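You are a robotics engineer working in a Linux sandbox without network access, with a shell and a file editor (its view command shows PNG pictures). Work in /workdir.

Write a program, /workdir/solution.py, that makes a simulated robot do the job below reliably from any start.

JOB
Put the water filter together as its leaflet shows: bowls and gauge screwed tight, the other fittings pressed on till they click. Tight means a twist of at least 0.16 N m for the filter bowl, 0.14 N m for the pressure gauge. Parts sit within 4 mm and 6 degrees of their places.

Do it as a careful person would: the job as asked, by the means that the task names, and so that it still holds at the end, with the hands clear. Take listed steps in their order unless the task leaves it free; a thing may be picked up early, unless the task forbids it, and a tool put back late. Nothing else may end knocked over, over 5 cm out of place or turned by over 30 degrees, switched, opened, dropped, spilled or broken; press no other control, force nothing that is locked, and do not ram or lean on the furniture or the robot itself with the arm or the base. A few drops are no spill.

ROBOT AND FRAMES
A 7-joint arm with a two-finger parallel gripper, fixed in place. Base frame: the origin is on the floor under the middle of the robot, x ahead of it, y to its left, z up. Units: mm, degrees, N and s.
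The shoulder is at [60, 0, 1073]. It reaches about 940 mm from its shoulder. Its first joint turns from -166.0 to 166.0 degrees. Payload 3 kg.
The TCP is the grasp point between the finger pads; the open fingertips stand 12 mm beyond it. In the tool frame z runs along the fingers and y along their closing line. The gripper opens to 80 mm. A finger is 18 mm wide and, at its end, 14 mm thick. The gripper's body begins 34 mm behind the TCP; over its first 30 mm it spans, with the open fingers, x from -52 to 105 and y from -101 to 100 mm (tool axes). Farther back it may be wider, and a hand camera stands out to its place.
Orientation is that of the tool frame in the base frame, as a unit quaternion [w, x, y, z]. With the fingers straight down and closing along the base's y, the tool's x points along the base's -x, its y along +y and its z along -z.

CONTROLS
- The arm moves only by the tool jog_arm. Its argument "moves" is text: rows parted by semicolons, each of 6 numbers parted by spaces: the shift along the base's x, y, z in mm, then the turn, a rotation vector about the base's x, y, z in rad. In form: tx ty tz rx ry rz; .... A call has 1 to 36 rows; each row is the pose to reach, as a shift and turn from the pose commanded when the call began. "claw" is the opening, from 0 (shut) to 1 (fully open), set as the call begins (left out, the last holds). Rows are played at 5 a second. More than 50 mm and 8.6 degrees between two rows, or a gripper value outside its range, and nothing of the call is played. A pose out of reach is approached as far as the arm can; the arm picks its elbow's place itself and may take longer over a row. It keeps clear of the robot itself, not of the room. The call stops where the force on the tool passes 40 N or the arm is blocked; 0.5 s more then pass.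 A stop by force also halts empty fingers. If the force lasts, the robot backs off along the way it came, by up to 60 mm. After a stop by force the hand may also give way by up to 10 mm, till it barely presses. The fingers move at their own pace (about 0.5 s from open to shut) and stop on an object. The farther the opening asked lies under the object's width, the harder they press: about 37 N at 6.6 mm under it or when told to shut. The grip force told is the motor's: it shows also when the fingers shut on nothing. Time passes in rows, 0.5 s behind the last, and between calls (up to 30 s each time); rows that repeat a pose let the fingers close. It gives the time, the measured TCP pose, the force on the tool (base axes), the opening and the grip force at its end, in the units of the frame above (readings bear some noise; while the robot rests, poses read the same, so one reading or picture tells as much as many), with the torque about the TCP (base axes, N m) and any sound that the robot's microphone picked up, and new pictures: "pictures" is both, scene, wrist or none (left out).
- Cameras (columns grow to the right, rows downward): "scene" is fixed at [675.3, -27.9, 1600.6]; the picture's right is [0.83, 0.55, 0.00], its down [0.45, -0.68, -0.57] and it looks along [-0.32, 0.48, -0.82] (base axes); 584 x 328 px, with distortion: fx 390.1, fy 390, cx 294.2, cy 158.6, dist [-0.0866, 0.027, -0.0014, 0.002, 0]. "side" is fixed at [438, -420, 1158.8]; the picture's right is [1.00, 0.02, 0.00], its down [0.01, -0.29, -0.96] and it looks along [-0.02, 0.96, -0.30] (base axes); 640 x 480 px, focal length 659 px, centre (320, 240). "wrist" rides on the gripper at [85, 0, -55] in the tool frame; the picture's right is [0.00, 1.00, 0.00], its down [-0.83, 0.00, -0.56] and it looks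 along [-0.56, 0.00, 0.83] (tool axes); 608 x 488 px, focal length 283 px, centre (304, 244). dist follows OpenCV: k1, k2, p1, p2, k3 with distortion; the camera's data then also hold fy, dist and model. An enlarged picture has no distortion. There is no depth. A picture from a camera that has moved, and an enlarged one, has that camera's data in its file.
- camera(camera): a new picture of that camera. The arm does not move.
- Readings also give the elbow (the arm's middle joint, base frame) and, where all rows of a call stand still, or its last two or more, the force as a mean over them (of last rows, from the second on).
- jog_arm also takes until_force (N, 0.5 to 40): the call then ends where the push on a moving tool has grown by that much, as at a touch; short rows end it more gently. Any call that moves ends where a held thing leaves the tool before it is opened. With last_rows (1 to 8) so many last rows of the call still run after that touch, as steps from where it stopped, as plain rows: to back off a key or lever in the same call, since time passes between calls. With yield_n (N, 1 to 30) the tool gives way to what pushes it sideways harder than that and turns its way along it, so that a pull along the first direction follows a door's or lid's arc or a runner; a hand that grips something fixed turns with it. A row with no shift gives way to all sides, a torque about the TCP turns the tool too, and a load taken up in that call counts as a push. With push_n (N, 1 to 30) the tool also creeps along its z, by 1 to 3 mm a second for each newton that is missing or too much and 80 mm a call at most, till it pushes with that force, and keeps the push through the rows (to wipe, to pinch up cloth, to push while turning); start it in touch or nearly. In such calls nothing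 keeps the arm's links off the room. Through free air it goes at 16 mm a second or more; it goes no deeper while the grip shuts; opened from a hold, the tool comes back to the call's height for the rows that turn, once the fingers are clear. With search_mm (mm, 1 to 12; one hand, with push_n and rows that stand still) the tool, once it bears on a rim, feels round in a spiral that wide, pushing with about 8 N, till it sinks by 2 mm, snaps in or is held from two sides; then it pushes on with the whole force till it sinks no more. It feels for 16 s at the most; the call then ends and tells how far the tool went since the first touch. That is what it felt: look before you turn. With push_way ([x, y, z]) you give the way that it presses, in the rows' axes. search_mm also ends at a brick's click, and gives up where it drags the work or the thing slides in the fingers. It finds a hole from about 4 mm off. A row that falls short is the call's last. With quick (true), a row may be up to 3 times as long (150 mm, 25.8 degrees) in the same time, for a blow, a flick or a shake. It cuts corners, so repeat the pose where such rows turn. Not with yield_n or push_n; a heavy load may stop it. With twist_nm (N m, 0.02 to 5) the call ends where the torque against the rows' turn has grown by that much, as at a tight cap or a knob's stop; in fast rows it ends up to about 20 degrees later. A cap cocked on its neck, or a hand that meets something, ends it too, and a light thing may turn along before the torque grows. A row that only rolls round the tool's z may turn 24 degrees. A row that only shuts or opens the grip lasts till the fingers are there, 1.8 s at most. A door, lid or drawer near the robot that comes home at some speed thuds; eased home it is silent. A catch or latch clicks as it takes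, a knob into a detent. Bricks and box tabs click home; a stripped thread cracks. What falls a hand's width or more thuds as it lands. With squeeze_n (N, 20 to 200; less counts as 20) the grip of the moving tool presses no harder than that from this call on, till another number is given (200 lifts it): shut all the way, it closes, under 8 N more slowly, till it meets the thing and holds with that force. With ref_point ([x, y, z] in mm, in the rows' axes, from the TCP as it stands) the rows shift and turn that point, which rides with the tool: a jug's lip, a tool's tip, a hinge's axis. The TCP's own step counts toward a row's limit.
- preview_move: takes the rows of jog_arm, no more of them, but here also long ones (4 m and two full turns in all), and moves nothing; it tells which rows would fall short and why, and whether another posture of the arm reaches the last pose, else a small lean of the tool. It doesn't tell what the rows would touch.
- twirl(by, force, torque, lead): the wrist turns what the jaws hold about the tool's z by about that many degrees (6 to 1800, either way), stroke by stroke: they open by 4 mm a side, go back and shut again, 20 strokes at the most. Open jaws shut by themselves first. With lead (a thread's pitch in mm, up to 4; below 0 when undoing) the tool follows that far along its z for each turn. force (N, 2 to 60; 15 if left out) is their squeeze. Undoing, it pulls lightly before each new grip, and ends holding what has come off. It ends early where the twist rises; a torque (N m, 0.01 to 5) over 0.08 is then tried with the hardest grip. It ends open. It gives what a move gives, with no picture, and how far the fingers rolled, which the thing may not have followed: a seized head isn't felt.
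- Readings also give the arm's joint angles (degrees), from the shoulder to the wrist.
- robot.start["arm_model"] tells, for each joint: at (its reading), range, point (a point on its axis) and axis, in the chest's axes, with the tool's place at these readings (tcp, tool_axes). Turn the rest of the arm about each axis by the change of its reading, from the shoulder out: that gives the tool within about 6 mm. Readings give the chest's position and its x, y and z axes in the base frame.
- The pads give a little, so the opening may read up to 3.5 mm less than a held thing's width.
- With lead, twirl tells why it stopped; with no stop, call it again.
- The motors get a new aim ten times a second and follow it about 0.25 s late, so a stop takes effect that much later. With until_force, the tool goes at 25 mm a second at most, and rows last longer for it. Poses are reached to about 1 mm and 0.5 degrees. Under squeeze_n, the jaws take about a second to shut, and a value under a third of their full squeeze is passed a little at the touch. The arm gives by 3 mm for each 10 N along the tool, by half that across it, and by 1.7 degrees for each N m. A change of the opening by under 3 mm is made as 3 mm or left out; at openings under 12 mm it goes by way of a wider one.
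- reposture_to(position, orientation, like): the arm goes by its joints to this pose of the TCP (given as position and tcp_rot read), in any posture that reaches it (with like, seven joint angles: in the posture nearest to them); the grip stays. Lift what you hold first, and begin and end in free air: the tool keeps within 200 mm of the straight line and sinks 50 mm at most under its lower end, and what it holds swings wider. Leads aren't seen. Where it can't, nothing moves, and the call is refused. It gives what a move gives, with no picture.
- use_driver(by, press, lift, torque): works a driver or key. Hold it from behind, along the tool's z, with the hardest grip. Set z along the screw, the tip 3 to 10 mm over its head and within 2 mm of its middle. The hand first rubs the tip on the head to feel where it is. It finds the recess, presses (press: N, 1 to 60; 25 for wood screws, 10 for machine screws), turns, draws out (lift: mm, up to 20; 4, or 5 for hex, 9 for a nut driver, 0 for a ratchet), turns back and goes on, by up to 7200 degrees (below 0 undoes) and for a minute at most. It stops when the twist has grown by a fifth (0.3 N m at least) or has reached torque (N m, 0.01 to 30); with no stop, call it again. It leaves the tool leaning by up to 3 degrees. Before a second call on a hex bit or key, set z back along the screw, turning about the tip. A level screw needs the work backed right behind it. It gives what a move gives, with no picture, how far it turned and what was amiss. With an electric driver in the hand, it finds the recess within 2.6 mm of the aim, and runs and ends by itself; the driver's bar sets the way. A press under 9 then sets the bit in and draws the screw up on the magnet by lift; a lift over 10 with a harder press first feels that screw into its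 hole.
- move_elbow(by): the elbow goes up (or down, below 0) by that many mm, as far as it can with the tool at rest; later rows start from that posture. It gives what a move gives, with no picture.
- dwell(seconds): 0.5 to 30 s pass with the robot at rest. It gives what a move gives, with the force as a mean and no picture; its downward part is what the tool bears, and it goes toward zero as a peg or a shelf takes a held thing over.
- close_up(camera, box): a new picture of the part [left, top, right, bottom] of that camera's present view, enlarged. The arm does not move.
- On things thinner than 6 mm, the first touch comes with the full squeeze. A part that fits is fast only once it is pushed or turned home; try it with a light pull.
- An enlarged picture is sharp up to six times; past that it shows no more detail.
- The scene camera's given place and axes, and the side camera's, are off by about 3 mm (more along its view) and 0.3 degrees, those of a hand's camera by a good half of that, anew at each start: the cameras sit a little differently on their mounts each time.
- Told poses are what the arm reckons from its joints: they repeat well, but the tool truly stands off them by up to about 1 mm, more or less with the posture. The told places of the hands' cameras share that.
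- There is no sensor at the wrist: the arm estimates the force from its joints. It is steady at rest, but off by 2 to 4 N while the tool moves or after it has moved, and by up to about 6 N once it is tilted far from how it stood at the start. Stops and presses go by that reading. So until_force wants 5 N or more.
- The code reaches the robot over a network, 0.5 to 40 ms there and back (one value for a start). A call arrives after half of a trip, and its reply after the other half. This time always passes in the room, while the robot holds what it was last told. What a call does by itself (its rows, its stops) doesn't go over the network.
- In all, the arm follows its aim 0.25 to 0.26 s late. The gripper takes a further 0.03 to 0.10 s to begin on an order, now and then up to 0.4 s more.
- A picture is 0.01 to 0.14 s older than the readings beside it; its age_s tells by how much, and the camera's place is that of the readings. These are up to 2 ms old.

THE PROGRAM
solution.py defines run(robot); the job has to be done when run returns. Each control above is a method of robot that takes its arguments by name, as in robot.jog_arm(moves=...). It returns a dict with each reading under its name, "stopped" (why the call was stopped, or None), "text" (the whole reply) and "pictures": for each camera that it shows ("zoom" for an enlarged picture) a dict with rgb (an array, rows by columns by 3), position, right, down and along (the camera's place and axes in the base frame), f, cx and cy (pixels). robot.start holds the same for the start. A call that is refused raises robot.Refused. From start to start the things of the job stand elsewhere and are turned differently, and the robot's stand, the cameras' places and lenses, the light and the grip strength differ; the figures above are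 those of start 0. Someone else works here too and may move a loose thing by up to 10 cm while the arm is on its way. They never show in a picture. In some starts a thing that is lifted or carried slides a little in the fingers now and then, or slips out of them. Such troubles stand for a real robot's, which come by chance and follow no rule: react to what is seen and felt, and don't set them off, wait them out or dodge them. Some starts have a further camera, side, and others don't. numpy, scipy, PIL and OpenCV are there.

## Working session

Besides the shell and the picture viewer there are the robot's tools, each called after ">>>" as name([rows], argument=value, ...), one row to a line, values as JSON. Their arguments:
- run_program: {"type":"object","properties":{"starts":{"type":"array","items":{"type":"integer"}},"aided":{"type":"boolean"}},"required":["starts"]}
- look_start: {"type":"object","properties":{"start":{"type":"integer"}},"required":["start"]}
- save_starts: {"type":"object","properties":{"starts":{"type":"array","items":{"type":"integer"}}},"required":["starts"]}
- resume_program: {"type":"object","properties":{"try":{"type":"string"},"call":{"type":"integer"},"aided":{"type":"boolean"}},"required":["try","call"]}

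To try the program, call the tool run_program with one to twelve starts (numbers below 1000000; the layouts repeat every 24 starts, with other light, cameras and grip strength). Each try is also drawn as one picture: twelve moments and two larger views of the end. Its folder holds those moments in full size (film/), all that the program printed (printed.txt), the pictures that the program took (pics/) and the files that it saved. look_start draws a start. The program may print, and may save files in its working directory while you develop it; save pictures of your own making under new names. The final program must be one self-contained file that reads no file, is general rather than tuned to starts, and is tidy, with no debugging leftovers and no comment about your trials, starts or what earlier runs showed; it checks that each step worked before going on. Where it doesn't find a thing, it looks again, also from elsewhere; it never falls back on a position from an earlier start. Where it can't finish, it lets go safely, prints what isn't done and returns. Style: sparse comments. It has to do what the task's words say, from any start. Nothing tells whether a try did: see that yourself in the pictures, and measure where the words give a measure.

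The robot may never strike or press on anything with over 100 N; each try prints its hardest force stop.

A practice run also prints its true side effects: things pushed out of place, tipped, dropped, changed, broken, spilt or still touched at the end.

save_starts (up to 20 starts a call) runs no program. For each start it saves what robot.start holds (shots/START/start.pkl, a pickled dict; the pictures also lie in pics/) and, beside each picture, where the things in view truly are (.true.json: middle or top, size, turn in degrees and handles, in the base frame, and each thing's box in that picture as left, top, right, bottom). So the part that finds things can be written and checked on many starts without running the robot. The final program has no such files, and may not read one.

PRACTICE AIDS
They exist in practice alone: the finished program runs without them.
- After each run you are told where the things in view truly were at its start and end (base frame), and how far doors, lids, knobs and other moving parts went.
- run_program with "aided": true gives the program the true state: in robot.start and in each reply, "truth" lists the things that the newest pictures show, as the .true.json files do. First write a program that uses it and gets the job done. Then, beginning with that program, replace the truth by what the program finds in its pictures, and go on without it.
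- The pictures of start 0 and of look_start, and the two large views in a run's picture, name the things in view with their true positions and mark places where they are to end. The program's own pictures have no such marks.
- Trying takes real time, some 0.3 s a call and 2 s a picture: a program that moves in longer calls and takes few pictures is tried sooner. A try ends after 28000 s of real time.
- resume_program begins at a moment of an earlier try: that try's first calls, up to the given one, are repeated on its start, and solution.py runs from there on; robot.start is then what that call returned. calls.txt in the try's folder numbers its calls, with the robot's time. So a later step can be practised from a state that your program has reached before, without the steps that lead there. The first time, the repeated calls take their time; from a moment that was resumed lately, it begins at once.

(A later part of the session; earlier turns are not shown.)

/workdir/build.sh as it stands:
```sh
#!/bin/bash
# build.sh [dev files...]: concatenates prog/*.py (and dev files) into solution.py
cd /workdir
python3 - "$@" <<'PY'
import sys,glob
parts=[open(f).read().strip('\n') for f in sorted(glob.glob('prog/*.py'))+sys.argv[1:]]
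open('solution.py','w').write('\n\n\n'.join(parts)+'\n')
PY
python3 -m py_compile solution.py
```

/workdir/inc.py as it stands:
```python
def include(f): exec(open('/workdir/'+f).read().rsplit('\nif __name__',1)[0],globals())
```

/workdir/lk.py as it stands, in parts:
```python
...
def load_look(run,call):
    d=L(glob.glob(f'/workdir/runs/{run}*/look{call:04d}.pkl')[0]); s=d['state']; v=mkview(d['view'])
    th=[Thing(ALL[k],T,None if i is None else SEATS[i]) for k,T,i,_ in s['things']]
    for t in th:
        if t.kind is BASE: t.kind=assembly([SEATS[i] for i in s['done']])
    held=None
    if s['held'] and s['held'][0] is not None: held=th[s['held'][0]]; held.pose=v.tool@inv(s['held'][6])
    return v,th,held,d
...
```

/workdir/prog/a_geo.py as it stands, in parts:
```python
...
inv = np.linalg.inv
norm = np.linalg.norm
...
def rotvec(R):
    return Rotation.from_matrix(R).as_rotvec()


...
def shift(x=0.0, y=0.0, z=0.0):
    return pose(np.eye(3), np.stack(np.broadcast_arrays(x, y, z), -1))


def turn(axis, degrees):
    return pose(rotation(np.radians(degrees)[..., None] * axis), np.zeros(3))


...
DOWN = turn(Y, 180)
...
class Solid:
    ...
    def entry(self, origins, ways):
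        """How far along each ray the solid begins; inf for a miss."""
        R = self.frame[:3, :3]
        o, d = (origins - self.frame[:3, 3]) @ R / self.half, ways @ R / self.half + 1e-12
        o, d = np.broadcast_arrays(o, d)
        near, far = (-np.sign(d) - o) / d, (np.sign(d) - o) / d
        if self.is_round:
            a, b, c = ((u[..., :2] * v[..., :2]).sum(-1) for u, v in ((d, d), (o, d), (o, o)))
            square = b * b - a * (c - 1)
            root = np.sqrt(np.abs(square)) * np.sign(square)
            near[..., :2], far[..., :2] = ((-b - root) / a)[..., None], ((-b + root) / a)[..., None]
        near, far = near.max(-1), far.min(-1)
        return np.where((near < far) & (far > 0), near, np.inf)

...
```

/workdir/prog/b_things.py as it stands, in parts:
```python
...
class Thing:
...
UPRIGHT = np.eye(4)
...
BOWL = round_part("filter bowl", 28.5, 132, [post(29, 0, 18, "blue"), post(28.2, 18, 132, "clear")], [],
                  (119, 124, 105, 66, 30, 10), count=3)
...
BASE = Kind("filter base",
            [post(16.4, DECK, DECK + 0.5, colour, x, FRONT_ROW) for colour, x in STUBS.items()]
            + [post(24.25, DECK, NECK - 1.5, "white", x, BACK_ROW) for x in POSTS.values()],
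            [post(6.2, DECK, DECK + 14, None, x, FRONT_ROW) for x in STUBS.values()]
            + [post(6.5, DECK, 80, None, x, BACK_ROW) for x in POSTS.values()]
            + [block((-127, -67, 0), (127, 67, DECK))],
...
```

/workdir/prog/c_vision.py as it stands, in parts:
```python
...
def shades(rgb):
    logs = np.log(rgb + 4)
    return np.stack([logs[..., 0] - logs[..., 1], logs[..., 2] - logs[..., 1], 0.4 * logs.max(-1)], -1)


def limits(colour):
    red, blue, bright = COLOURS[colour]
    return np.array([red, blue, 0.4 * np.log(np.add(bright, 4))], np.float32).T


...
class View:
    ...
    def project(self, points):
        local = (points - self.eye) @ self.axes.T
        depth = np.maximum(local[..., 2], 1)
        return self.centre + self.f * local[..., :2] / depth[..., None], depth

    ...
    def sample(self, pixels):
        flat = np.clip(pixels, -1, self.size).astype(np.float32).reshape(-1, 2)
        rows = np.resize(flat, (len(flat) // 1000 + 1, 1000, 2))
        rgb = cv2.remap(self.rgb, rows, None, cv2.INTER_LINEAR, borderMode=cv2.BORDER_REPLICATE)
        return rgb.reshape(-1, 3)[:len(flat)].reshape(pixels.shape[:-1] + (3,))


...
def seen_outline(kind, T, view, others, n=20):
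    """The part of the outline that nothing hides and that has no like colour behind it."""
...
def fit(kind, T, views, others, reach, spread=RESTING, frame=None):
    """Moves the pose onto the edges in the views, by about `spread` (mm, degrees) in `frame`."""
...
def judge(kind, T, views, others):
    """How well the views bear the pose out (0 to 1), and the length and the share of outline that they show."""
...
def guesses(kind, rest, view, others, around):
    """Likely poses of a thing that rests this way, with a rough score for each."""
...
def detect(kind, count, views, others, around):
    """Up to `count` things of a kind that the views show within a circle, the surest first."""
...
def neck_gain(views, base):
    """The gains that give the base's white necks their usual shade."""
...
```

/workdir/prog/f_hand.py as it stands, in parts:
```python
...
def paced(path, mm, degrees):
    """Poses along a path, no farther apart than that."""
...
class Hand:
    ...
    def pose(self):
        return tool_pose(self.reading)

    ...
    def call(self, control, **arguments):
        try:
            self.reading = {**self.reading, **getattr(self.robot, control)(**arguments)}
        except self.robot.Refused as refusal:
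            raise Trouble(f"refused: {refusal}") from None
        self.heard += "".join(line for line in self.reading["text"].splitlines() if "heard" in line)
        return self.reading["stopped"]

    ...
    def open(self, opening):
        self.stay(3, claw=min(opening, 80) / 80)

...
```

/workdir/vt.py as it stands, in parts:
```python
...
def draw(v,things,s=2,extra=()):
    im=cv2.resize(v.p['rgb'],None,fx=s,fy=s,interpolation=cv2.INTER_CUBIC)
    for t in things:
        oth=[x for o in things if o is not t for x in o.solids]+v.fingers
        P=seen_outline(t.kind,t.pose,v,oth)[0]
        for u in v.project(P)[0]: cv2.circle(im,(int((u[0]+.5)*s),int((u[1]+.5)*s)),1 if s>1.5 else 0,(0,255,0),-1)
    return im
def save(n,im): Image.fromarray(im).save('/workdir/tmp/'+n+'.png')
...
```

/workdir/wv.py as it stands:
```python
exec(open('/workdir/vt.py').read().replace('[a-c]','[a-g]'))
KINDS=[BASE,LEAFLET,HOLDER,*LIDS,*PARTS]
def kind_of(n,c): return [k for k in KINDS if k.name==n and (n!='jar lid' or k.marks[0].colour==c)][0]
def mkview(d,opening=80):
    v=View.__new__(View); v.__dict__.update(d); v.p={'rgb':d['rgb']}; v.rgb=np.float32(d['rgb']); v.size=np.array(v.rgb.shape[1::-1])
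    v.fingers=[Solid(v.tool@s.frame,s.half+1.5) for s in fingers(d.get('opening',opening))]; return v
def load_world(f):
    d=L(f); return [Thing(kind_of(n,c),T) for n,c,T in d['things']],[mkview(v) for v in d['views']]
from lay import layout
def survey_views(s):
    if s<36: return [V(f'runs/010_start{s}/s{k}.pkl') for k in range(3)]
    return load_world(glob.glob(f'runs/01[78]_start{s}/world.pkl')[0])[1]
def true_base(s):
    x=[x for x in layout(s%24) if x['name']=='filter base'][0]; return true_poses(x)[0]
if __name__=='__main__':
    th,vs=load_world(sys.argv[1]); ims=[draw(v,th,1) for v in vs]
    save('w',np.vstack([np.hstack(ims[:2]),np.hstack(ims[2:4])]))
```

```bash
cd /workdir && python3 lk.py 019 4 35:220,260,390,440:2 110:220,260,390,440:2 153:220,260,390,440:2 133:220,260,390,440:2 && cp tmp/lk.png tmp/lk1.png && python3 lk.py 019 2 219 291 213 305; awk '/^\[4\]/,/^\[5\]/' runs/019_start0/log.txt | grep "#" | cut -c1-190;  awk '/^\[25\]/,/^\[27\]/' runs/019_start0/log.txt | grep "#" | cut -c1-170 | sed -n '7,24p;40,54p'
```

```text
    #33 t99.7 n24 {} p[536.8, 569.5, 823.0] F[0.3, -1.1, 1.0] Tz0.0 w26.6 q3 -27.3 
    #34 t102.8 n13 {} p[455.1, 578.1, 868.5] F[1.1, -1.2, 1.5] Tz-0.03 w26.6 q3 -36.2 
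    #35 t103.7 n2 {'pictures': 'wrist'} p[455.2, 578.0, 868.6] F[-0.8, -0.9, 1.2] Tz-0.07 w26.6 q3 -36.2 
    #36 t105.0 n3 {} p[456.2, 578.3, 868.8] F[-0.7, -0.3, 1.8] Tz-0.14 w26.6 q3 -31.3 
    #37 t106.7 n6 {'until_force': 8} p[455.5, 578.8, 844.4] F[-0.3, 0.5, 2.4] Tz0.04 w26.6 q3 -31.7 
    #38 t107.7 n2 {'pictures': 'wrist'} p[455.5, 578.8, 844.5] F[-0.3, 0.5, 2.4] Tz0.05 w26.6 q3 -31.7 
    #39 t108.8 n2 {} p[456.7, 578.4, 844.9] F[-0.3, -0.4, 1.3] Tz-0.05 w26.6 q3 -30.1 
    #40 t110.8 n16 {'until_force': 6} p[456.3, 578.5, 829.6] F[-0.2, -1.0, 1.7] Tz-0.05 w26.6 q3 -29.0 stopped in row 8: the force on the tool changed by as much as was asked; the commanded 
    #41 t117.1 n8 {'push_n': 10, 'search_mm': 5} p[457.6, 576.7, 805.1] F[-0.3, 1.6, 1.1] Tz-0.09 w29.4 q3 -26.9 stopped in row 8: it sank and bears again, or is held from two sides; the com
    #42 t118.6 n5 {} p[458.3, 576.9, 855.7] F[0.6, 0.3, 0.8] Tz-0.1 w29.4 q3 -27.9 
    #223 t529.8 n2 {'pictures': 'wrist'} p[512.0, 512.8, 909.1] F[0.3, 0.2, 2.2] Tz-0.06 w55.6 q3 15.4 
    #224 t530.9 n2 {} p[513.1, 513.2, 908.8] F[0.3, 0.8, 1.1] Tz-0.09 w55.6 q3 15.6 
    #225 t532.9 n8 {'until_force': 6} p[511.7, 513.2, 891.9] F[-2.2, -1.9, 2.8] Tz-0.02 w55.6 q3 15.8 stopped in row 8: the force on the tool changed by as much as was as
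    #226 t535.1 n3 {'claw': 0.84} p[511.4, 512.9, 891.7] F[0.7, 1.1, 2.0] Tz0.0 w66.6 q3 15.8 
    #227 t536.6 n5 {} p[512.6, 513.7, 951.8] F[0.8, 0.5, 1.1] Tz-0.04 w66.6 q3 17.1 
    #228 t538.2 n3 {'claw': np.float64(0.84)} p[512.6, 513.7, 951.8] F[0.8, 0.5, 1.0] Tz-0.04 w66.6 q3 17.1 
    #229 t541.0 n11 {} p[506.9, 513.7, 952.8] F[1.0, 0.3, 1.5] Tz0.0 w66.6 q3 -0.1 
    #230 t542.0 n2 {'until_force': 10} p[508.4, 513.4, 952.1] F[0.9, -1.0, 1.9] Tz-0.04 w66.6 q3 -0.2 
    #231 t542.9 n2 {'pictures': 'wrist'} p[508.3, 513.4, 952.0] F[0.9, -1.1, 1.9] Tz-0.03 w66.6 q3 -0.2 
    #232 t544.1 n2 {} p[507.7, 513.0, 951.7] F[0.6, 0.6, 1.4] Tz0.02 w66.6 q3 -0.2 
    #233 t547.2 n13 {'until_force': 8} p[508.0, 512.4, 892.2] F[0.7, -1.3, 1.5] Tz0.07 w66.6 q3 -1.5 
    #234 t549.1 n6 {'claw': 0, 'squeeze_n': 200} p[508.6, 513.3, 892.0] F[0.5, -0.2, 1.9] Tz0.05 w56.2 q3 -1.4 
    #235 t552.9 n16 {'twist_nm': 0.45} p[507.7, 513.5, 890.9] F[4.2, 2.3, 1.0] Tz0.0 w56.2 q3 -23.1 
    #236 t554.6 n3 {'claw': np.float64(0.84)} p[507.7, 513.5, 891.0] F[0.3, -0.9, 1.0] Tz0.0 w67.1 q3 -23.1 
    #237 t558.6 n17 {} p[507.0, 512.5, 890.0] F[0.4, -2.0, 1.3] Tz0.05 w67.1 q3 -0.3 
    #238 t560.5 n6 {'claw': 0, 'squeeze_n': 200} p[508.1, 513.6, 890.0] F[3.2, 3.8, 1.2] Tz0.02 w56.0 q3 -0.3 
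    #239 t564.2 n16 {'twist_nm': 0.45} p[508.1, 513.0, 889.1] F[5.0, 3.3, 1.0] Tz-0.06 w56.0 q3 -22.3 
    #240 t566.0 n3 {'claw': np.float64(0.84)} p[507.6, 512.7, 888.9] F[0.3, -0.5, -0.3] Tz-0.06 w67.0 q3 -22.2 
    #256 t616.4 n24 {'twist_nm': 0.45} p[508.6, 513.2, 883.7] F[4.8, 2.7, 1.4] Tz0.14 w56.5 q3 -15.4 
    #257 t620.5 n12 {'twist_nm': 0.45} p[508.4, 512.7, 883.8] F[4.8, 0.8, 1.2] Tz0.43 w56.5 q3 -19.7 
    #258 t622.3 n3 {'claw': np.float64(0.84)} p[508.6, 512.7, 883.8] F[-0.1, -1.4, 1.2] Tz0.08 w67.4 q3 -19.7 
    #259 t626.2 n17 {} p[505.8, 512.5, 884.8] F[0.6, -0.7, 1.0] Tz0.09 w67.4 q3 2.8 
    #260 t628.1 n6 {'claw': 0, 'squeeze_n': 200} p[506.9, 513.2, 884.9] F[3.5, 2.2, 1.5] Tz0.09 w55.9 q3 2.8 
    #261 t629.1 n24 {'twist_nm': 0.45} p[506.9, 513.3, 884.9] F[0.5, -0.5, 2.1] Tz0.15 w55.9 q3 3.1 stopped in row 3: the torque grew by the amount asked; the commanded p
    #262 t630.5 n3 {'claw': np.float64(0.84)} p[506.9, 513.3, 884.9] F[0.5, -0.8, 1.8] Tz0.08 w67.0 q3 3.1 
    #263 t631.4 n2 {} p[507.9, 512.7, 883.8] F[0.3, 0.1, 2.0] Tz0.06 w67.0 q3 2.9 
    #264 t634.1 n6 {'claw': 0, 'squeeze_n': 200} p[507.8, 512.5, 883.7] F[1.2, -1.1, 1.3] Tz0.06 w56.0 q3 2.9 
    #265 t635.0 n24 {'twist_nm': 0.45} p[508.1, 512.9, 883.7] F[2.0, 0.3, 1.6] Tz-0.05 w56.0 q3 2.9 stopped in row 2: the torque grew by the amount asked; the commanded p
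    #266 t636.9 n3 {'claw': np.float64(0.84)} p[508.2, 512.9, 882.5] F[0.4, -0.1, 2.1] Tz0.08 w67.0 q3 3.0 
    #267 t637.8 n2 {} p[507.9, 512.4, 884.2] F[0.7, -0.3, 1.0] Tz0.01 w67.0 q3 3.3 
    #268 t638.9 n3 {'claw': np.float64(0.84)} p[507.7, 512.6, 884.1] F[0.7, -0.5, 1.3] Tz0.02 w67.0 q3 3.3 
    #269 t640.5 n5 {} p[507.3, 512.7, 944.3] F[0.1, -1.3, 1.1] Tz0.07 w67.0 q3 4.1 Traceback (most recent call last):
  File "/workdir/lk.py", line 18, in <module>
    x0,y0,x1,y1=map(int,box[0].split(',')); s=int(box[1]) if len(box)>1 else 2; im=draw(v,th,s)[y0*s:y1*s,x0*s:x1*s]
                                                                                   ~~~~^^^^^^^^
  File "<string>", line 16, in draw
  File "<string>", line 433, in seen_outline
  File "<string>", line 410, in outline
  File "<string>", line 411, in <genexpr>
ValueError: need at least one array to concatenate
```

View /workdir/tmp/lk1.png

```text
The path /workdir/tmp/lk1.png does not exist. Please provide a valid path.
```

View /workdir/tmp/lk.png

```text
The path /workdir/tmp/lk.png does not exist. Please provide a valid path.
```

```bash
cd /workdir && sed -i 's/^    for t in things:\n        oth/X/' vt.py && python3 - <<'EOF'
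s=open('/workdir/vt.py').read()
s=s.replace("""    for t in things:
        oth=""","""    for t in things:
        if not t.kind.marks: continue
        oth=""")
open('/workdir/vt.py','w').write(s)
EOF
python3 lk.py 019 4 35:220,260,390,440:2 110:220,260,390,440:2 153:220,260,390,440:2 133:220,260,390,440:2 && cp tmp/lk.png tmp/lk1.png && python3 lk.py 019 2 219 291 213 305
```

```text
(no output)
```

View /workdir/tmp/lk1.png

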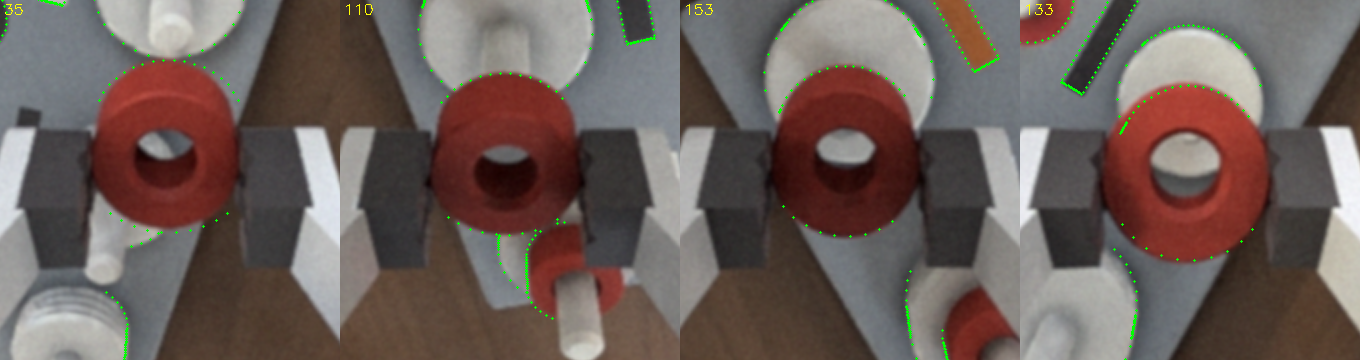

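View /workdir/tmp/lk.png

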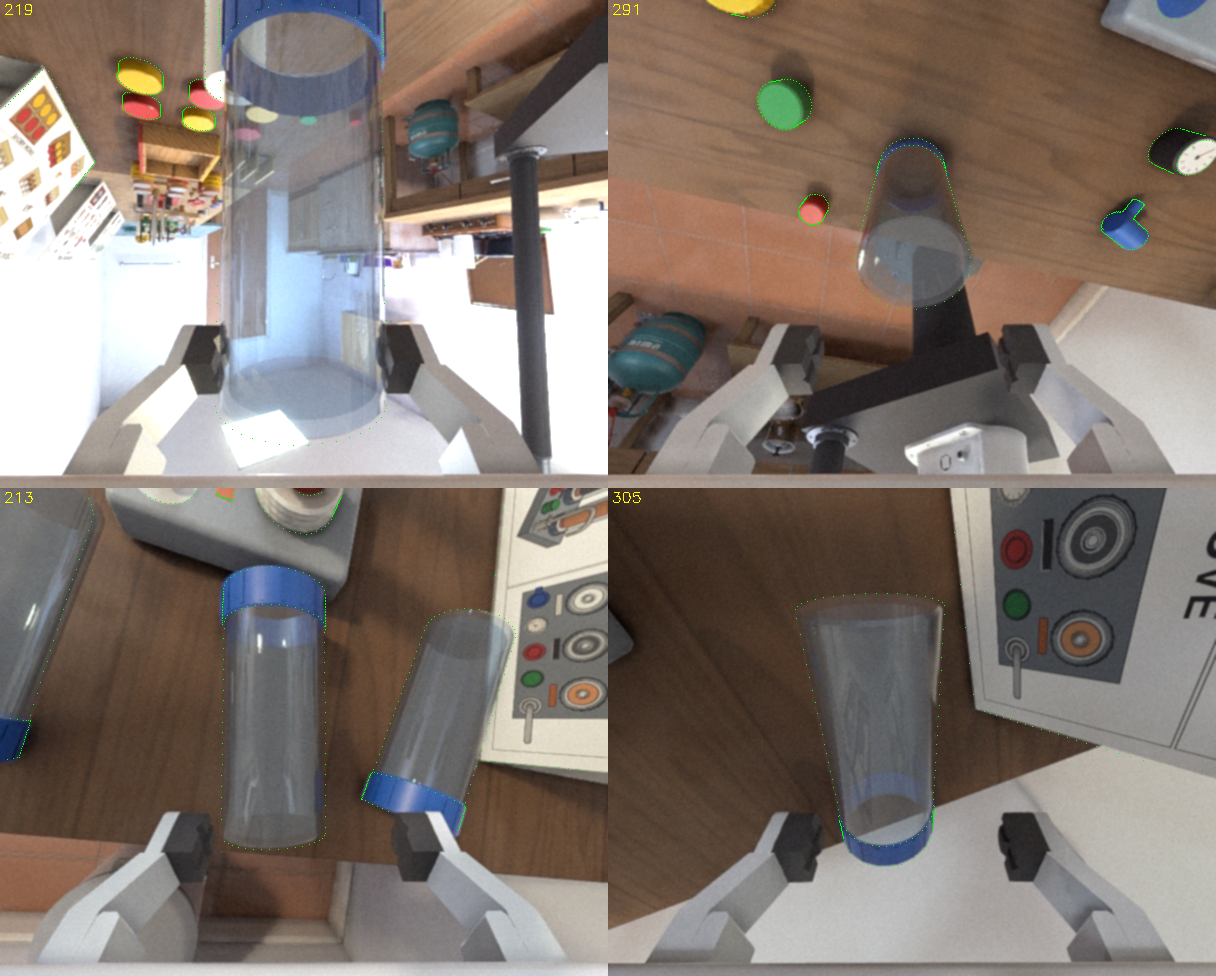

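```bash
cd /workdir && export OMP_NUM_THREADS=1 && cat > t10.py <<'EOF'
exec(open('inc.py').read()); include('lk.py')
def beyond(sh,b): return np.maximum(b[0]-sh,sh-b[1]).max(-1)
def stats(v,th,t):
    oth=[s for o in th if o is not t for s in o.solids]+v.fingers
    P,O,Ln,C=seen_outline(t.kind,t.pose,v,oth); m=C=='clear'
    if m.sum()<5: return
    P,O=P[m],O[m]; sl=np.maximum(1.2,1.6*v.project(P)[1]/v.f)[:,None]*1.5
    i,o=(v.sample(v.project(P+s*sl*O)[0]) for s in (-1,1))
    b=limits('clear'); d=beyond(shades(o),b)-beyond(shades(i),b)
    print('in',np.median(i,0).round(),'out',np.median(o,0).round(),'sh',np.median(shades(i),0),np.median(shades(o),0),'d',np.percentile(d,[20,50,80]),'c',np.percentile(norm(shades(i)-shades(o),axis=1),[20,50]))
for c in (213,291,305,324,294,296):
    v,th,held,d=load_look('019',c)
    if c in (294,296): th.append(Thing(BOWL,shift(198.5,513,730)))
    print(c)
    for t in th:
        if t.kind is BOWL and (c not in (294,296) or t is th[-1]): stats(v,th,t)
ims=[]
for s in range(36,48):
    th,vs=load_world(glob.glob(f'runs/01[78]_start{s}/world.pkl')[0]); g=neck_gain(vs,[t for t in th if t.kind is BASE][0])
    for v in vs: v.rgb*=g
    print(s,end=' '); t=[t for t in th if t.kind is BOWL][0]; stats(vs[0],th,t)
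    ims.append(cv2.resize(np.uint8(np.clip(vs[0].rgb,0,255))[:330],None,fx=.5,fy=.5,interpolation=cv2.INTER_AREA))
save('t',np.vstack([np.hstack(ims[i:i+4]) for i in (0,4,8)]))
EOF
python3 t10.py
```

```text
213
in [101.  94.  88.] out [105.  76.  56.] sh [ 0.09 -0.07  1.87] [ 0.27 -0.24  1.88] d [0.05 0.12 0.18] c [0.16 0.22]
in [80. 71. 67.] out [79. 64. 50.] sh [ 0.1  -0.05  1.78] [ 0.27 -0.21  1.79] d [0.08 0.14 0.22] c [0.13 0.27]
in [81. 80. 85.] out [84. 72. 70.] sh [ 0.04 -0.01  1.8 ] [ 0.11 -0.09  1.79] d [0.07 0.11 0.18] c [0.12 0.17]
291
in [93. 78. 74.] out [113.  90.  79.] sh [ 0.22 -0.15  1.83] [ 0.22 -0.18  1.91] d [-0.03  0.03  0.12] c [0.08 0.17]
305
in [85. 70. 60.] out [65. 53. 41.] sh [ 0.13 -0.07  1.79] [ 0.25 -0.21  1.72] d [0.07 0.14 0.19] c [0.13 0.21]
324
in [108. 101.  96.] out [106.  93.  76.] sh [ 0.07 -0.04  1.93] [ 0.22 -0.2   1.94] d [0.01 0.11 0.18] c [0.03 0.19]
294
in [109. 102.  99.] out [118.  91.  73.] sh [ 0.07 -0.03  1.89] [ 0.25 -0.23  1.92] d [0.17 0.18 0.21] c [0.24 0.26]
296
in [102.  88.  89.] out [96. 75. 66.] sh [ 0.09 -0.04  1.86] [ 0.23 -0.16  1.84] d [0.   0.15 0.19] c [0.18 0.23]
36 in [72. 72. 75.] out [57. 50. 44.] sh [-0.01  0.03  1.75] [ 0.17 -0.12  1.67] d [0.15 0.18 0.2 ] c [0.22 0.25]
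37 in [85. 79. 89.] out [72. 60. 52.] sh [0.   0.04 1.81] [ 0.25 -0.17  1.77] d [0.06 0.17 0.3 ] c [0.13 0.27]
38 in [90. 85. 82.] out [76. 60. 49.] sh [ 0.07 -0.04  1.82] [ 0.24 -0.2   1.76] d [0.09 0.16 0.19] c [0.15 0.23]
39 in [83. 77. 79.] out [80. 64. 52.] sh [0.03 0.03 1.79] [ 0.22 -0.17  1.78] d [0.12 0.18 0.23] c [0.2  0.27]
40 in [98. 95. 90.] out [117.  98.  76.] sh [ 0.   -0.03  1.85] [ 0.17 -0.22  1.92] d [0.17 0.19 0.21] c [0.23 0.27]
41 in [72. 69. 70.] out [68. 55. 42.] sh [ 0.05 -0.02  1.74] [ 0.26 -0.24  1.74] d [0.2  0.24 0.32] c [0.28 0.35]
42 in [87. 86. 80.] out [89. 73. 48.] sh [ 0.01 -0.09  1.81] [ 0.22 -0.28  1.81] d [0.03 0.16 0.26] c [0.09 0.22]
43 in [77. 73. 73.] out [83. 62. 48.] sh [0.05 0.   1.77] [ 0.26 -0.2   1.79] d [0.06 0.19 0.22] c [0.25 0.29]
44 in [83. 81. 82.] out [73. 59. 49.] sh [0.02 0.02 1.79] [ 0.22 -0.16  1.75] d [0.16 0.21 0.25] c [0.25 0.3 ]
45 in [87. 80. 76.] out [86. 64. 47.] sh [ 0.08 -0.05  1.81] [ 0.28 -0.26  1.8 ] d [0.18 0.2  0.22] c [0.27 0.3 ]
46 in [63. 60. 61.] out [58. 42. 33.] sh [0.03 0.01 1.69] [ 0.27 -0.21  1.65] d [0.07 0.21 0.24] c [0.29 0.34]
47 in [93. 86. 81.] out [95. 78. 63.] sh [ 0.08 -0.04  1.84] [ 0.24 -0.23  1.87] d [0.16 0.18 0.22] c [0.24 0.26]
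```

View /workdir/tmp/t.png

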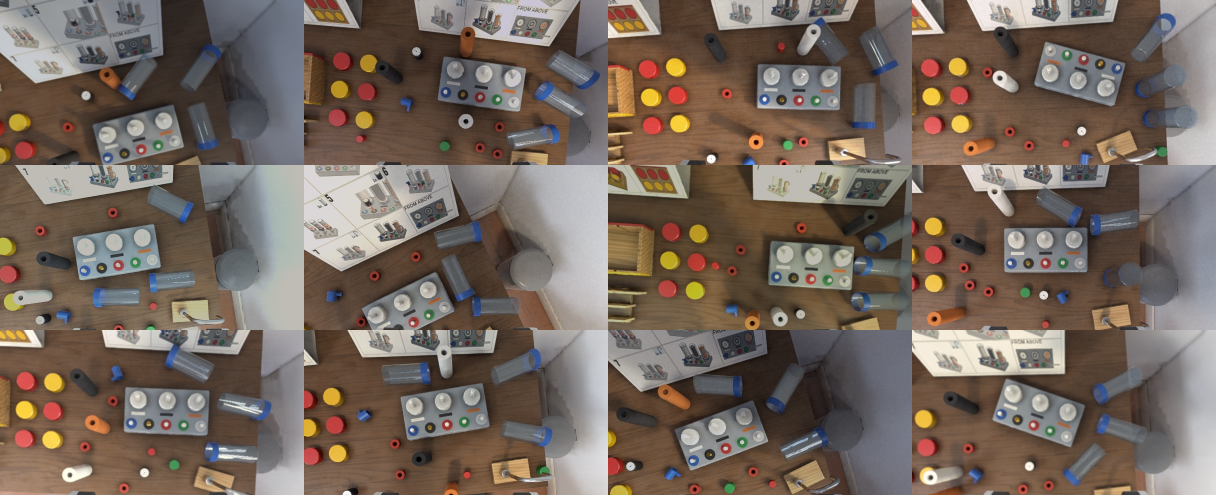

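```bash
cd /workdir && cat > dev/settle.py <<'EOF'
np.set_printoptions(precision=1, suppress=True, linewidth=200)
def run(robot):
    hand = Hand(robot); cmd = [hand.pose]
    def play(poses, **o):
        now, rows = cmd[0], np.array(poses)
        moves = np.hstack([rows[:, :3, 3] - now[:3, 3], rotvec(rows[:, :3, :3] @ now[:3, :3].T)])
        hand.call("jog_arm", moves="; ".join(" ".join(f"{v:.4f}" for v in row) for row in moves), **o); cmd[0] = rows[-1]
        return np.r_[hand.pose[:3, 3] - cmd[0][:3, 3], np.degrees(rotvec(hand.pose[:3, :3] @ cmd[0][:3, :3].T))]
    rng = np.random.default_rng(1)
    for k in range(7):
        az, r = rng.uniform(35, 85), rng.uniform(520, 720)
        G = shift(60, 0, 1010) @ turn(Z, az) @ shift(r) @ turn(Y, -rng.uniform(0, 35)) @ turn(Z, rng.uniform(100, 200)) @ DOWN
        print(k, "fast", play(paced([cmd[0], G], 40, 7) + [G]), "stay", play([G] * 2), "stay", play([G] * 5))
        H = shift(1.5, -1) @ G; D = shift(z=-25) @ H
        print("  small", play([H, H]), "down", play(paced([H, D], 5, 7), until_force=8), "down", play(paced([D, shift(z=-10) @ D], 3, 7), until_force=8), hand.reading["time"])
    print(hand.reading["text"])
EOF
./build.sh dev/settle.py
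```

```text
(no output)
```

>>> run_program(starts=[0], aided=true)

```text
start 0: the program ran to its end; ended at 57 s after 42 calls; force stops 0; side effects: none; picture: runs/020_start0/film.png
truly, at the start (base frame, mm): filter base middle [495.0, 502.0, 770.0], turned -45.0 degrees; cartridge seal middle [585.0, 605.0, 736.0], turned -55.0 degrees; sediment cartridge middle [394.0, 775.0, 777.0], turned -69.0 degrees; cartridge seal middle [317.0, 581.0, 736.0], turned 133.0 degrees; carbon cartridge middle [296.0, 528.0, 777.0], turned 125.0 degrees; cartridge seal middle [647.0, 545.0, 736.0], turned -104.0 degrees; ceramic cartridge middle [221.0, 416.0, 777.0], turned -96.0 degrees; filter bowl middle [731.0, 458.0, 758.0], turned 122.0 degrees; filter bowl middle [666.0, 370.0, 758.0], turned -35.0 degrees; filter bowl middle [554.0, 288.0, 758.0], turned 130.0 degrees; inlet elbow middle [350.0, 373.0, 740.0], turned -155.0 degrees; pressure gauge middle [392.0, 426.0, 744.0], turned 144.0 degrees; drain cap middle [107.0, 531.0, 740.0], turned -15.0 degrees; tap knob middle [147.0, 607.0, 742.0], turned -176.0 degrees; filter spout middle [491.0, 214.0, 815.0], turned -31.0 degrees
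truly, at the end (base frame, mm): filter base middle [495.0, 502.0, 770.0], turned -45.0 degrees; cartridge seal middle [585.0, 605.0, 736.0], turned -55.0 degrees; sediment cartridge middle [394.0, 775.0, 777.0], turned -69.0 degrees; cartridge seal middle [317.0, 581.0, 736.0], turned 133.0 degrees; carbon cartridge middle [296.0, 528.0, 777.0], turned 125.0 degrees; cartridge seal middle [647.0, 545.0, 736.0], turned -104.0 degrees; ceramic cartridge middle [221.0, 416.0, 777.0], turned -96.0 degrees; filter bowl middle [731.0, 458.0, 758.0], turned 122.0 degrees; filter bowl middle [666.0, 370.0, 758.0], turned -35.0 degrees; filter bowl middle [554.0, 288.0, 758.0], turned 130.0 degrees; inlet elbow middle [350.0, 373.0, 740.0], turned -155.0 degrees; pressure gauge middle [392.0, 426.0, 744.0], turned 144.0 degrees; drain cap middle [107.0, 531.0, 740.0], turned -15.0 degrees; tap knob middle [147.0, 607.0, 742.0], turned -176.0 degrees; filter spout middle [491.0, 214.0, 815.0], turned -31.0 degrees; jar lid middle [236.0, 747.0, 738.0], turned 45.0 degrees
0 fast [-31.  -22.8   7.2  -0.5  -0.3  10.9] stay [-31.  -23.    7.6  -0.5  -0.3  10.9] stay [-31.  -23.    7.6  -0.5  -0.3  10.9]
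  small [-31.2 -22.3   7.5  -0.5  -0.4  10.9] down [-31.2 -23.1   7.2  -0.6  -0.3  10.9] down [-31.1 -22.8   7.4  -0.6  -0.3  10.9] 11.3
1 fast [-64.4 125.  -26.6 -28.1  -3.1  71.4] stay [-64.3 125.  -26.5 -28.1  -3.1  71.4] stay [-64.3 124.9 -26.6 -28.1  -3.1  71.4]
  small [-64.2 125.2 -26.5 -28.1  -3.1  71.4] down [-64.1 124.8 -26.8 -28.1  -3.1  71.4] down [-64.  124.8 -26.5 -28.1  -3.1  71.4] 18.4
2 fast [ -4.9 124.7 -41.4 -27.6  -5.8  60.6] stay [ -4.9 124.7 -41.4 -27.6  -5.8  60.6] stay [ -4.9 124.7 -41.4 -27.6  -5.8  60.6]
  small [ -5.  125.4 -41.6 -27.6  -5.8  60.6] down [ -4.7 124.9 -41.1 -27.6  -6.   60.6] down [ -4.8 125.  -36.5 -27.6  -5.8  60.6] 26.4
3 fast [-107.2   86.9  -57.3  -12.8    3.4   74.1] stay [-107.5   87.1  -57.4  -12.9    3.4   74.2] stay [-107.5   87.1  -57.4  -12.9    3.4   74.2]
  small [-107.    87.2  -57.2  -12.9    3.4   74.2] down [-107.4   87.2  -57.7  -12.9    3.4   74.2] down [-107.1   87.3  -56.7  -12.8    3.3   74.2] 33.7
4 fast [-131.6  210.4  -90.2   -8.7    3.1  101.8] stay [-131.2  210.3  -90.2   -8.7    3.2  101.8] stay [-131.2  210.3  -90.2   -8.7    3.2  101.8]
  small [-130.7  210.6  -90.3   -8.8    3.3  101.8] down [-131.5  210.2  -90.6   -8.7    3.2  101.8] down [-131.4  210.3  -90.2   -8.7    3.2  101.8] 40.7
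5 fast [  -3.6  141.1 -106.9  -21.3  -12.7   51.3] stay [  -3.4  141.  -107.   -21.2  -12.6   51.2] stay [  -3.4  141.  -107.   -21.2  -12.6   51.2]
  small [  -3.6  140.4 -107.1  -21.2  -12.6   51.2] down [  -3.7  140.5 -106.5  -21.2  -12.6   51.2] down [  -3.6  140.4 -106.7  -21.2  -12.6   51.2] 49.2
6 fast [  42.4   86.6 -124.   -15.8  -13.    82.8] stay [  42.5   86.6 -123.8  -15.8  -13.    82.8] stay [  42.5   86.6 -123.9  -15.8  -13.    82.8]
  small [  42.4   85.8 -124.1  -15.7  -12.8   82.8] down [  42.    86.2 -123.3  -15.8  -13.    82.8] down [  41.8   86.3 -123.4  -15.7  -12.8   82.8] 57.3
time: 57.3
position: [183.4, 745.4, 851.6]
tcp_rot: [-0.008, 0.54, 0.841, 0.01]
ft_force: [0.9, -0.4, 2.7]
wrist_torque: [-0.01, 0.0, -0.03]
width: 80.0
grip_force: 0.0
joint angles: [-59.2, -86.2, 97.3, 68.0, 84.8, 83.6, 118.6]
elbow: [-32.0, 313.1, 1082.9]
joints allow a turn about the tool's z of: [0.0, -330.0]
chest position: [0.0, -0.1, 1073.1]
chest axes: [[1.0, 0.0, -0.0001], [0.0, 1.0, 0.0001], [0.0001, -0.0001, 1.0]]
```

```bash
cd /workdir && export OMP_NUM_THREADS=1 && python3 - <<'EOF'
def sub(f,a,b,cnt=1):
    s=open(f).read(); assert a in s,(f,a); open(f,'w').write(s.replace(a,b,cnt))
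sub('/workdir/prog/a_geo.py','''        R = self.frame[:3, :3]
        o, d =''','''        R = inv(self.frame[:3, :3]).T
        o, d =''')
EOF
cat > t11.py <<'EOF'
exec(open('inc.py').read()); include('lk.py')
IN_HAND = (3, 0.5, 3, 1, 6, 1)
def inhand(v,th,t,kx,ky):
    y=t.pose[:3,:3].T@v.tool[:3,1]; x=np.cross(y,Z)
    S=pose(np.eye(3)+(ky-1)*np.outer(y,y)+(kx-1)*np.outer(x,x),[0,0,0])
    oth=[s for o in th if o is not t for s in o.solids]
    T=fit(t.kind,t.pose@S,[v],oth,6,IN_HAND,v.tool); sc=judge(t.kind,T,[v],oth)[0]; T=T@inv(S)
    a,b=inv(v.tool)@t.pose,inv(v.tool)@T
    return f'{b[:3,3]-a[:3,3]} {np.degrees(rotvec(b[:3,:3]@a[:3,:3].T))[1]:.1f} s{sc:.2f}'
np.set_printoptions(precision=1)
if __name__=='__main__':
  for c in (35,107,150,169,186,202,219,280,312,330):
    v,th,t,d=load_look('019',c); w=d['view']['opening']; k=w/t.kind.grips[0].width
    print(c,t.kind.name[:8],w,'|',' | '.join(inhand(v,th,t,kx,ky) for kx,ky in ((1,1),(1,k),(1,k-.02),(.98,k-.02))))
EOF
python3 t11.py
```

```text
35 seal 26.6 | [-6.2 -0.6  4.6] -10.5 s0.85 | [-0.4 -0.6  0.9] 2.5 s0.86 | [ 0.8 -0.5  0.1] 4.5 s0.87 | [ 1.1 -0.6 -0.2] 2.8 s0.87
107 seal 26.8 | [-6.1  0.5  4.4] -4.1 s0.84 | [-0.5  0.6  0.5] 3.0 s0.86 | [ 1.1  0.6 -0.7] 4.9 s0.85 | [ 1.   0.6 -0.7] 3.3 s0.85
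150 seal 27.0 | [-4.2  0.8  3.7] -8.5 s0.85 | [-0.3  0.7  1.6] 3.8 s0.86 | [0.9 0.6 0.8] 6.5 s0.87 | [1.2 0.7 0.4] 4.3 s0.87
169 sediment 38.2 | [-1.4 -0.2  0.6] -0.4 s0.84 | [-1.4 -0.2  0.7] -0.2 s0.84 | [-1.6 -0.2  0.8] -1.9 s0.82 | [-1.2 -0.2  0.6] -1.6 s0.82
186 ceramic  38.5 | [-0.9  0.3  0.3] -1.6 s0.90 | [-1.1  0.4  0.6] -1.2 s0.88 | [-0.8  0.3  0.1] -1.8 s0.91 | [-0.4  0.3  0. ] -1.6 s0.90
202 carbon c 38.5 | [0.3 0.  0.9] -1.0 s0.89 | [0.1 0.1 1.4] -0.0 s0.91 | [0.4 0.  0.7] -1.4 s0.89 | [0.8 0.1 0.5] -1.1 s0.89
219 filter b 55.6 | [-2.2  0.6  3.4] -1.1 s0.63 | [-1.5  0.5  1.5] 0.2 s0.57 | [-1.   0.5 -0.2] 1.3 s0.53 | [-0.8  0.5 -0.4] 1.1 s0.54
280 filter b 55.6 | [-1.3  2.3 -0.8] -0.4 s0.53 | [-0.3  2.4 -1.7] -0.4 s0.52 | [-0.   2.5 -2.7] -0.8 s0.54 | [ 0.9  2.5 -2.8] -0.5 s0.54
312 filter b 55.3 | [-3.1  0.4  0.3] -1.3 s0.53 | [-2.4  0.1 -1.1] -1.4 s0.57 | [-1.7 -0.1 -2. ] -1.4 s0.59 | [-1.7 -0.1 -2.4] -1.6 s0.58
330 filter b 55.6 | [-0.6  2.2  0.8] 1.9 s0.53 | [-0.6  2.3  0.7] 1.7 s0.60 | [-0.7  2.5  0.8] 1.1 s0.61 | [-0.3  2.5  0.5] 1.1 s0.61
```

```bash
cd /workdir && export OMP_NUM_THREADS=1 && cat > t12.py <<'EOF'
exec(open('inc.py').read()); include('lk.py')
vs=[load_look('019',c)[0] for c in (294,296,298,300)]; th=load_look('019',300)[1]
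T=shift(198.5,513,730); oth=[s for t in th for s in t.solids]
print([np.round(judge(BOWL,T,[v],oth),2) for v in vs], judge(BOWL,fit(BOWL,T,vs,oth,6),vs,oth))
for v in vs:
    P,S=guesses(BOWL,UPRIGHT,v,oth,((486,494),520)); print([(P[k][:2,3].round(),round(S[k],2)) for k in range(min(2,len(P)))])
print([(t.pose[:3,3],judge(BOWL,t.pose,vs,oth)) for t in detect(BOWL,1,vs,oth,((486,494),520))])
ims=[]
for v in vs:
    u=v.project(np.array([198.5,513,796]))[0]; x,y=np.clip(u-70,0,[608-140,488-140]).astype(int)
    ims.append(draw(v,[Thing(BOWL,T)],2)[2*y:2*y+280,2*x:2*x+280])
save('t',np.hstack(ims))
EOF
python3 t12.py
```

```text
[array([  0.94, 176.93,   0.49]), array([  0.4 , 287.97,   0.73]), array([0., 0., 0.]), array([  0.26, 314.75,   0.76])] (np.float64(0.510688341653056), np.float64(796.5387142715023), np.float64(2.035899909030052))
[(array([383., 573.]), np.float64(0.22)), (array([379., 572.]), np.float64(0.21))]
[(array([368., 518.]), np.float64(0.2)), (array([363., 517.]), np.float64(0.2))]
[(array([782., 387.]), np.float64(0.19)), (array([750., 432.]), np.float64(0.18))]
[(array([748., 431.]), np.float64(0.24)), (array([362., 515.]), np.float64(0.22))]
[]
```

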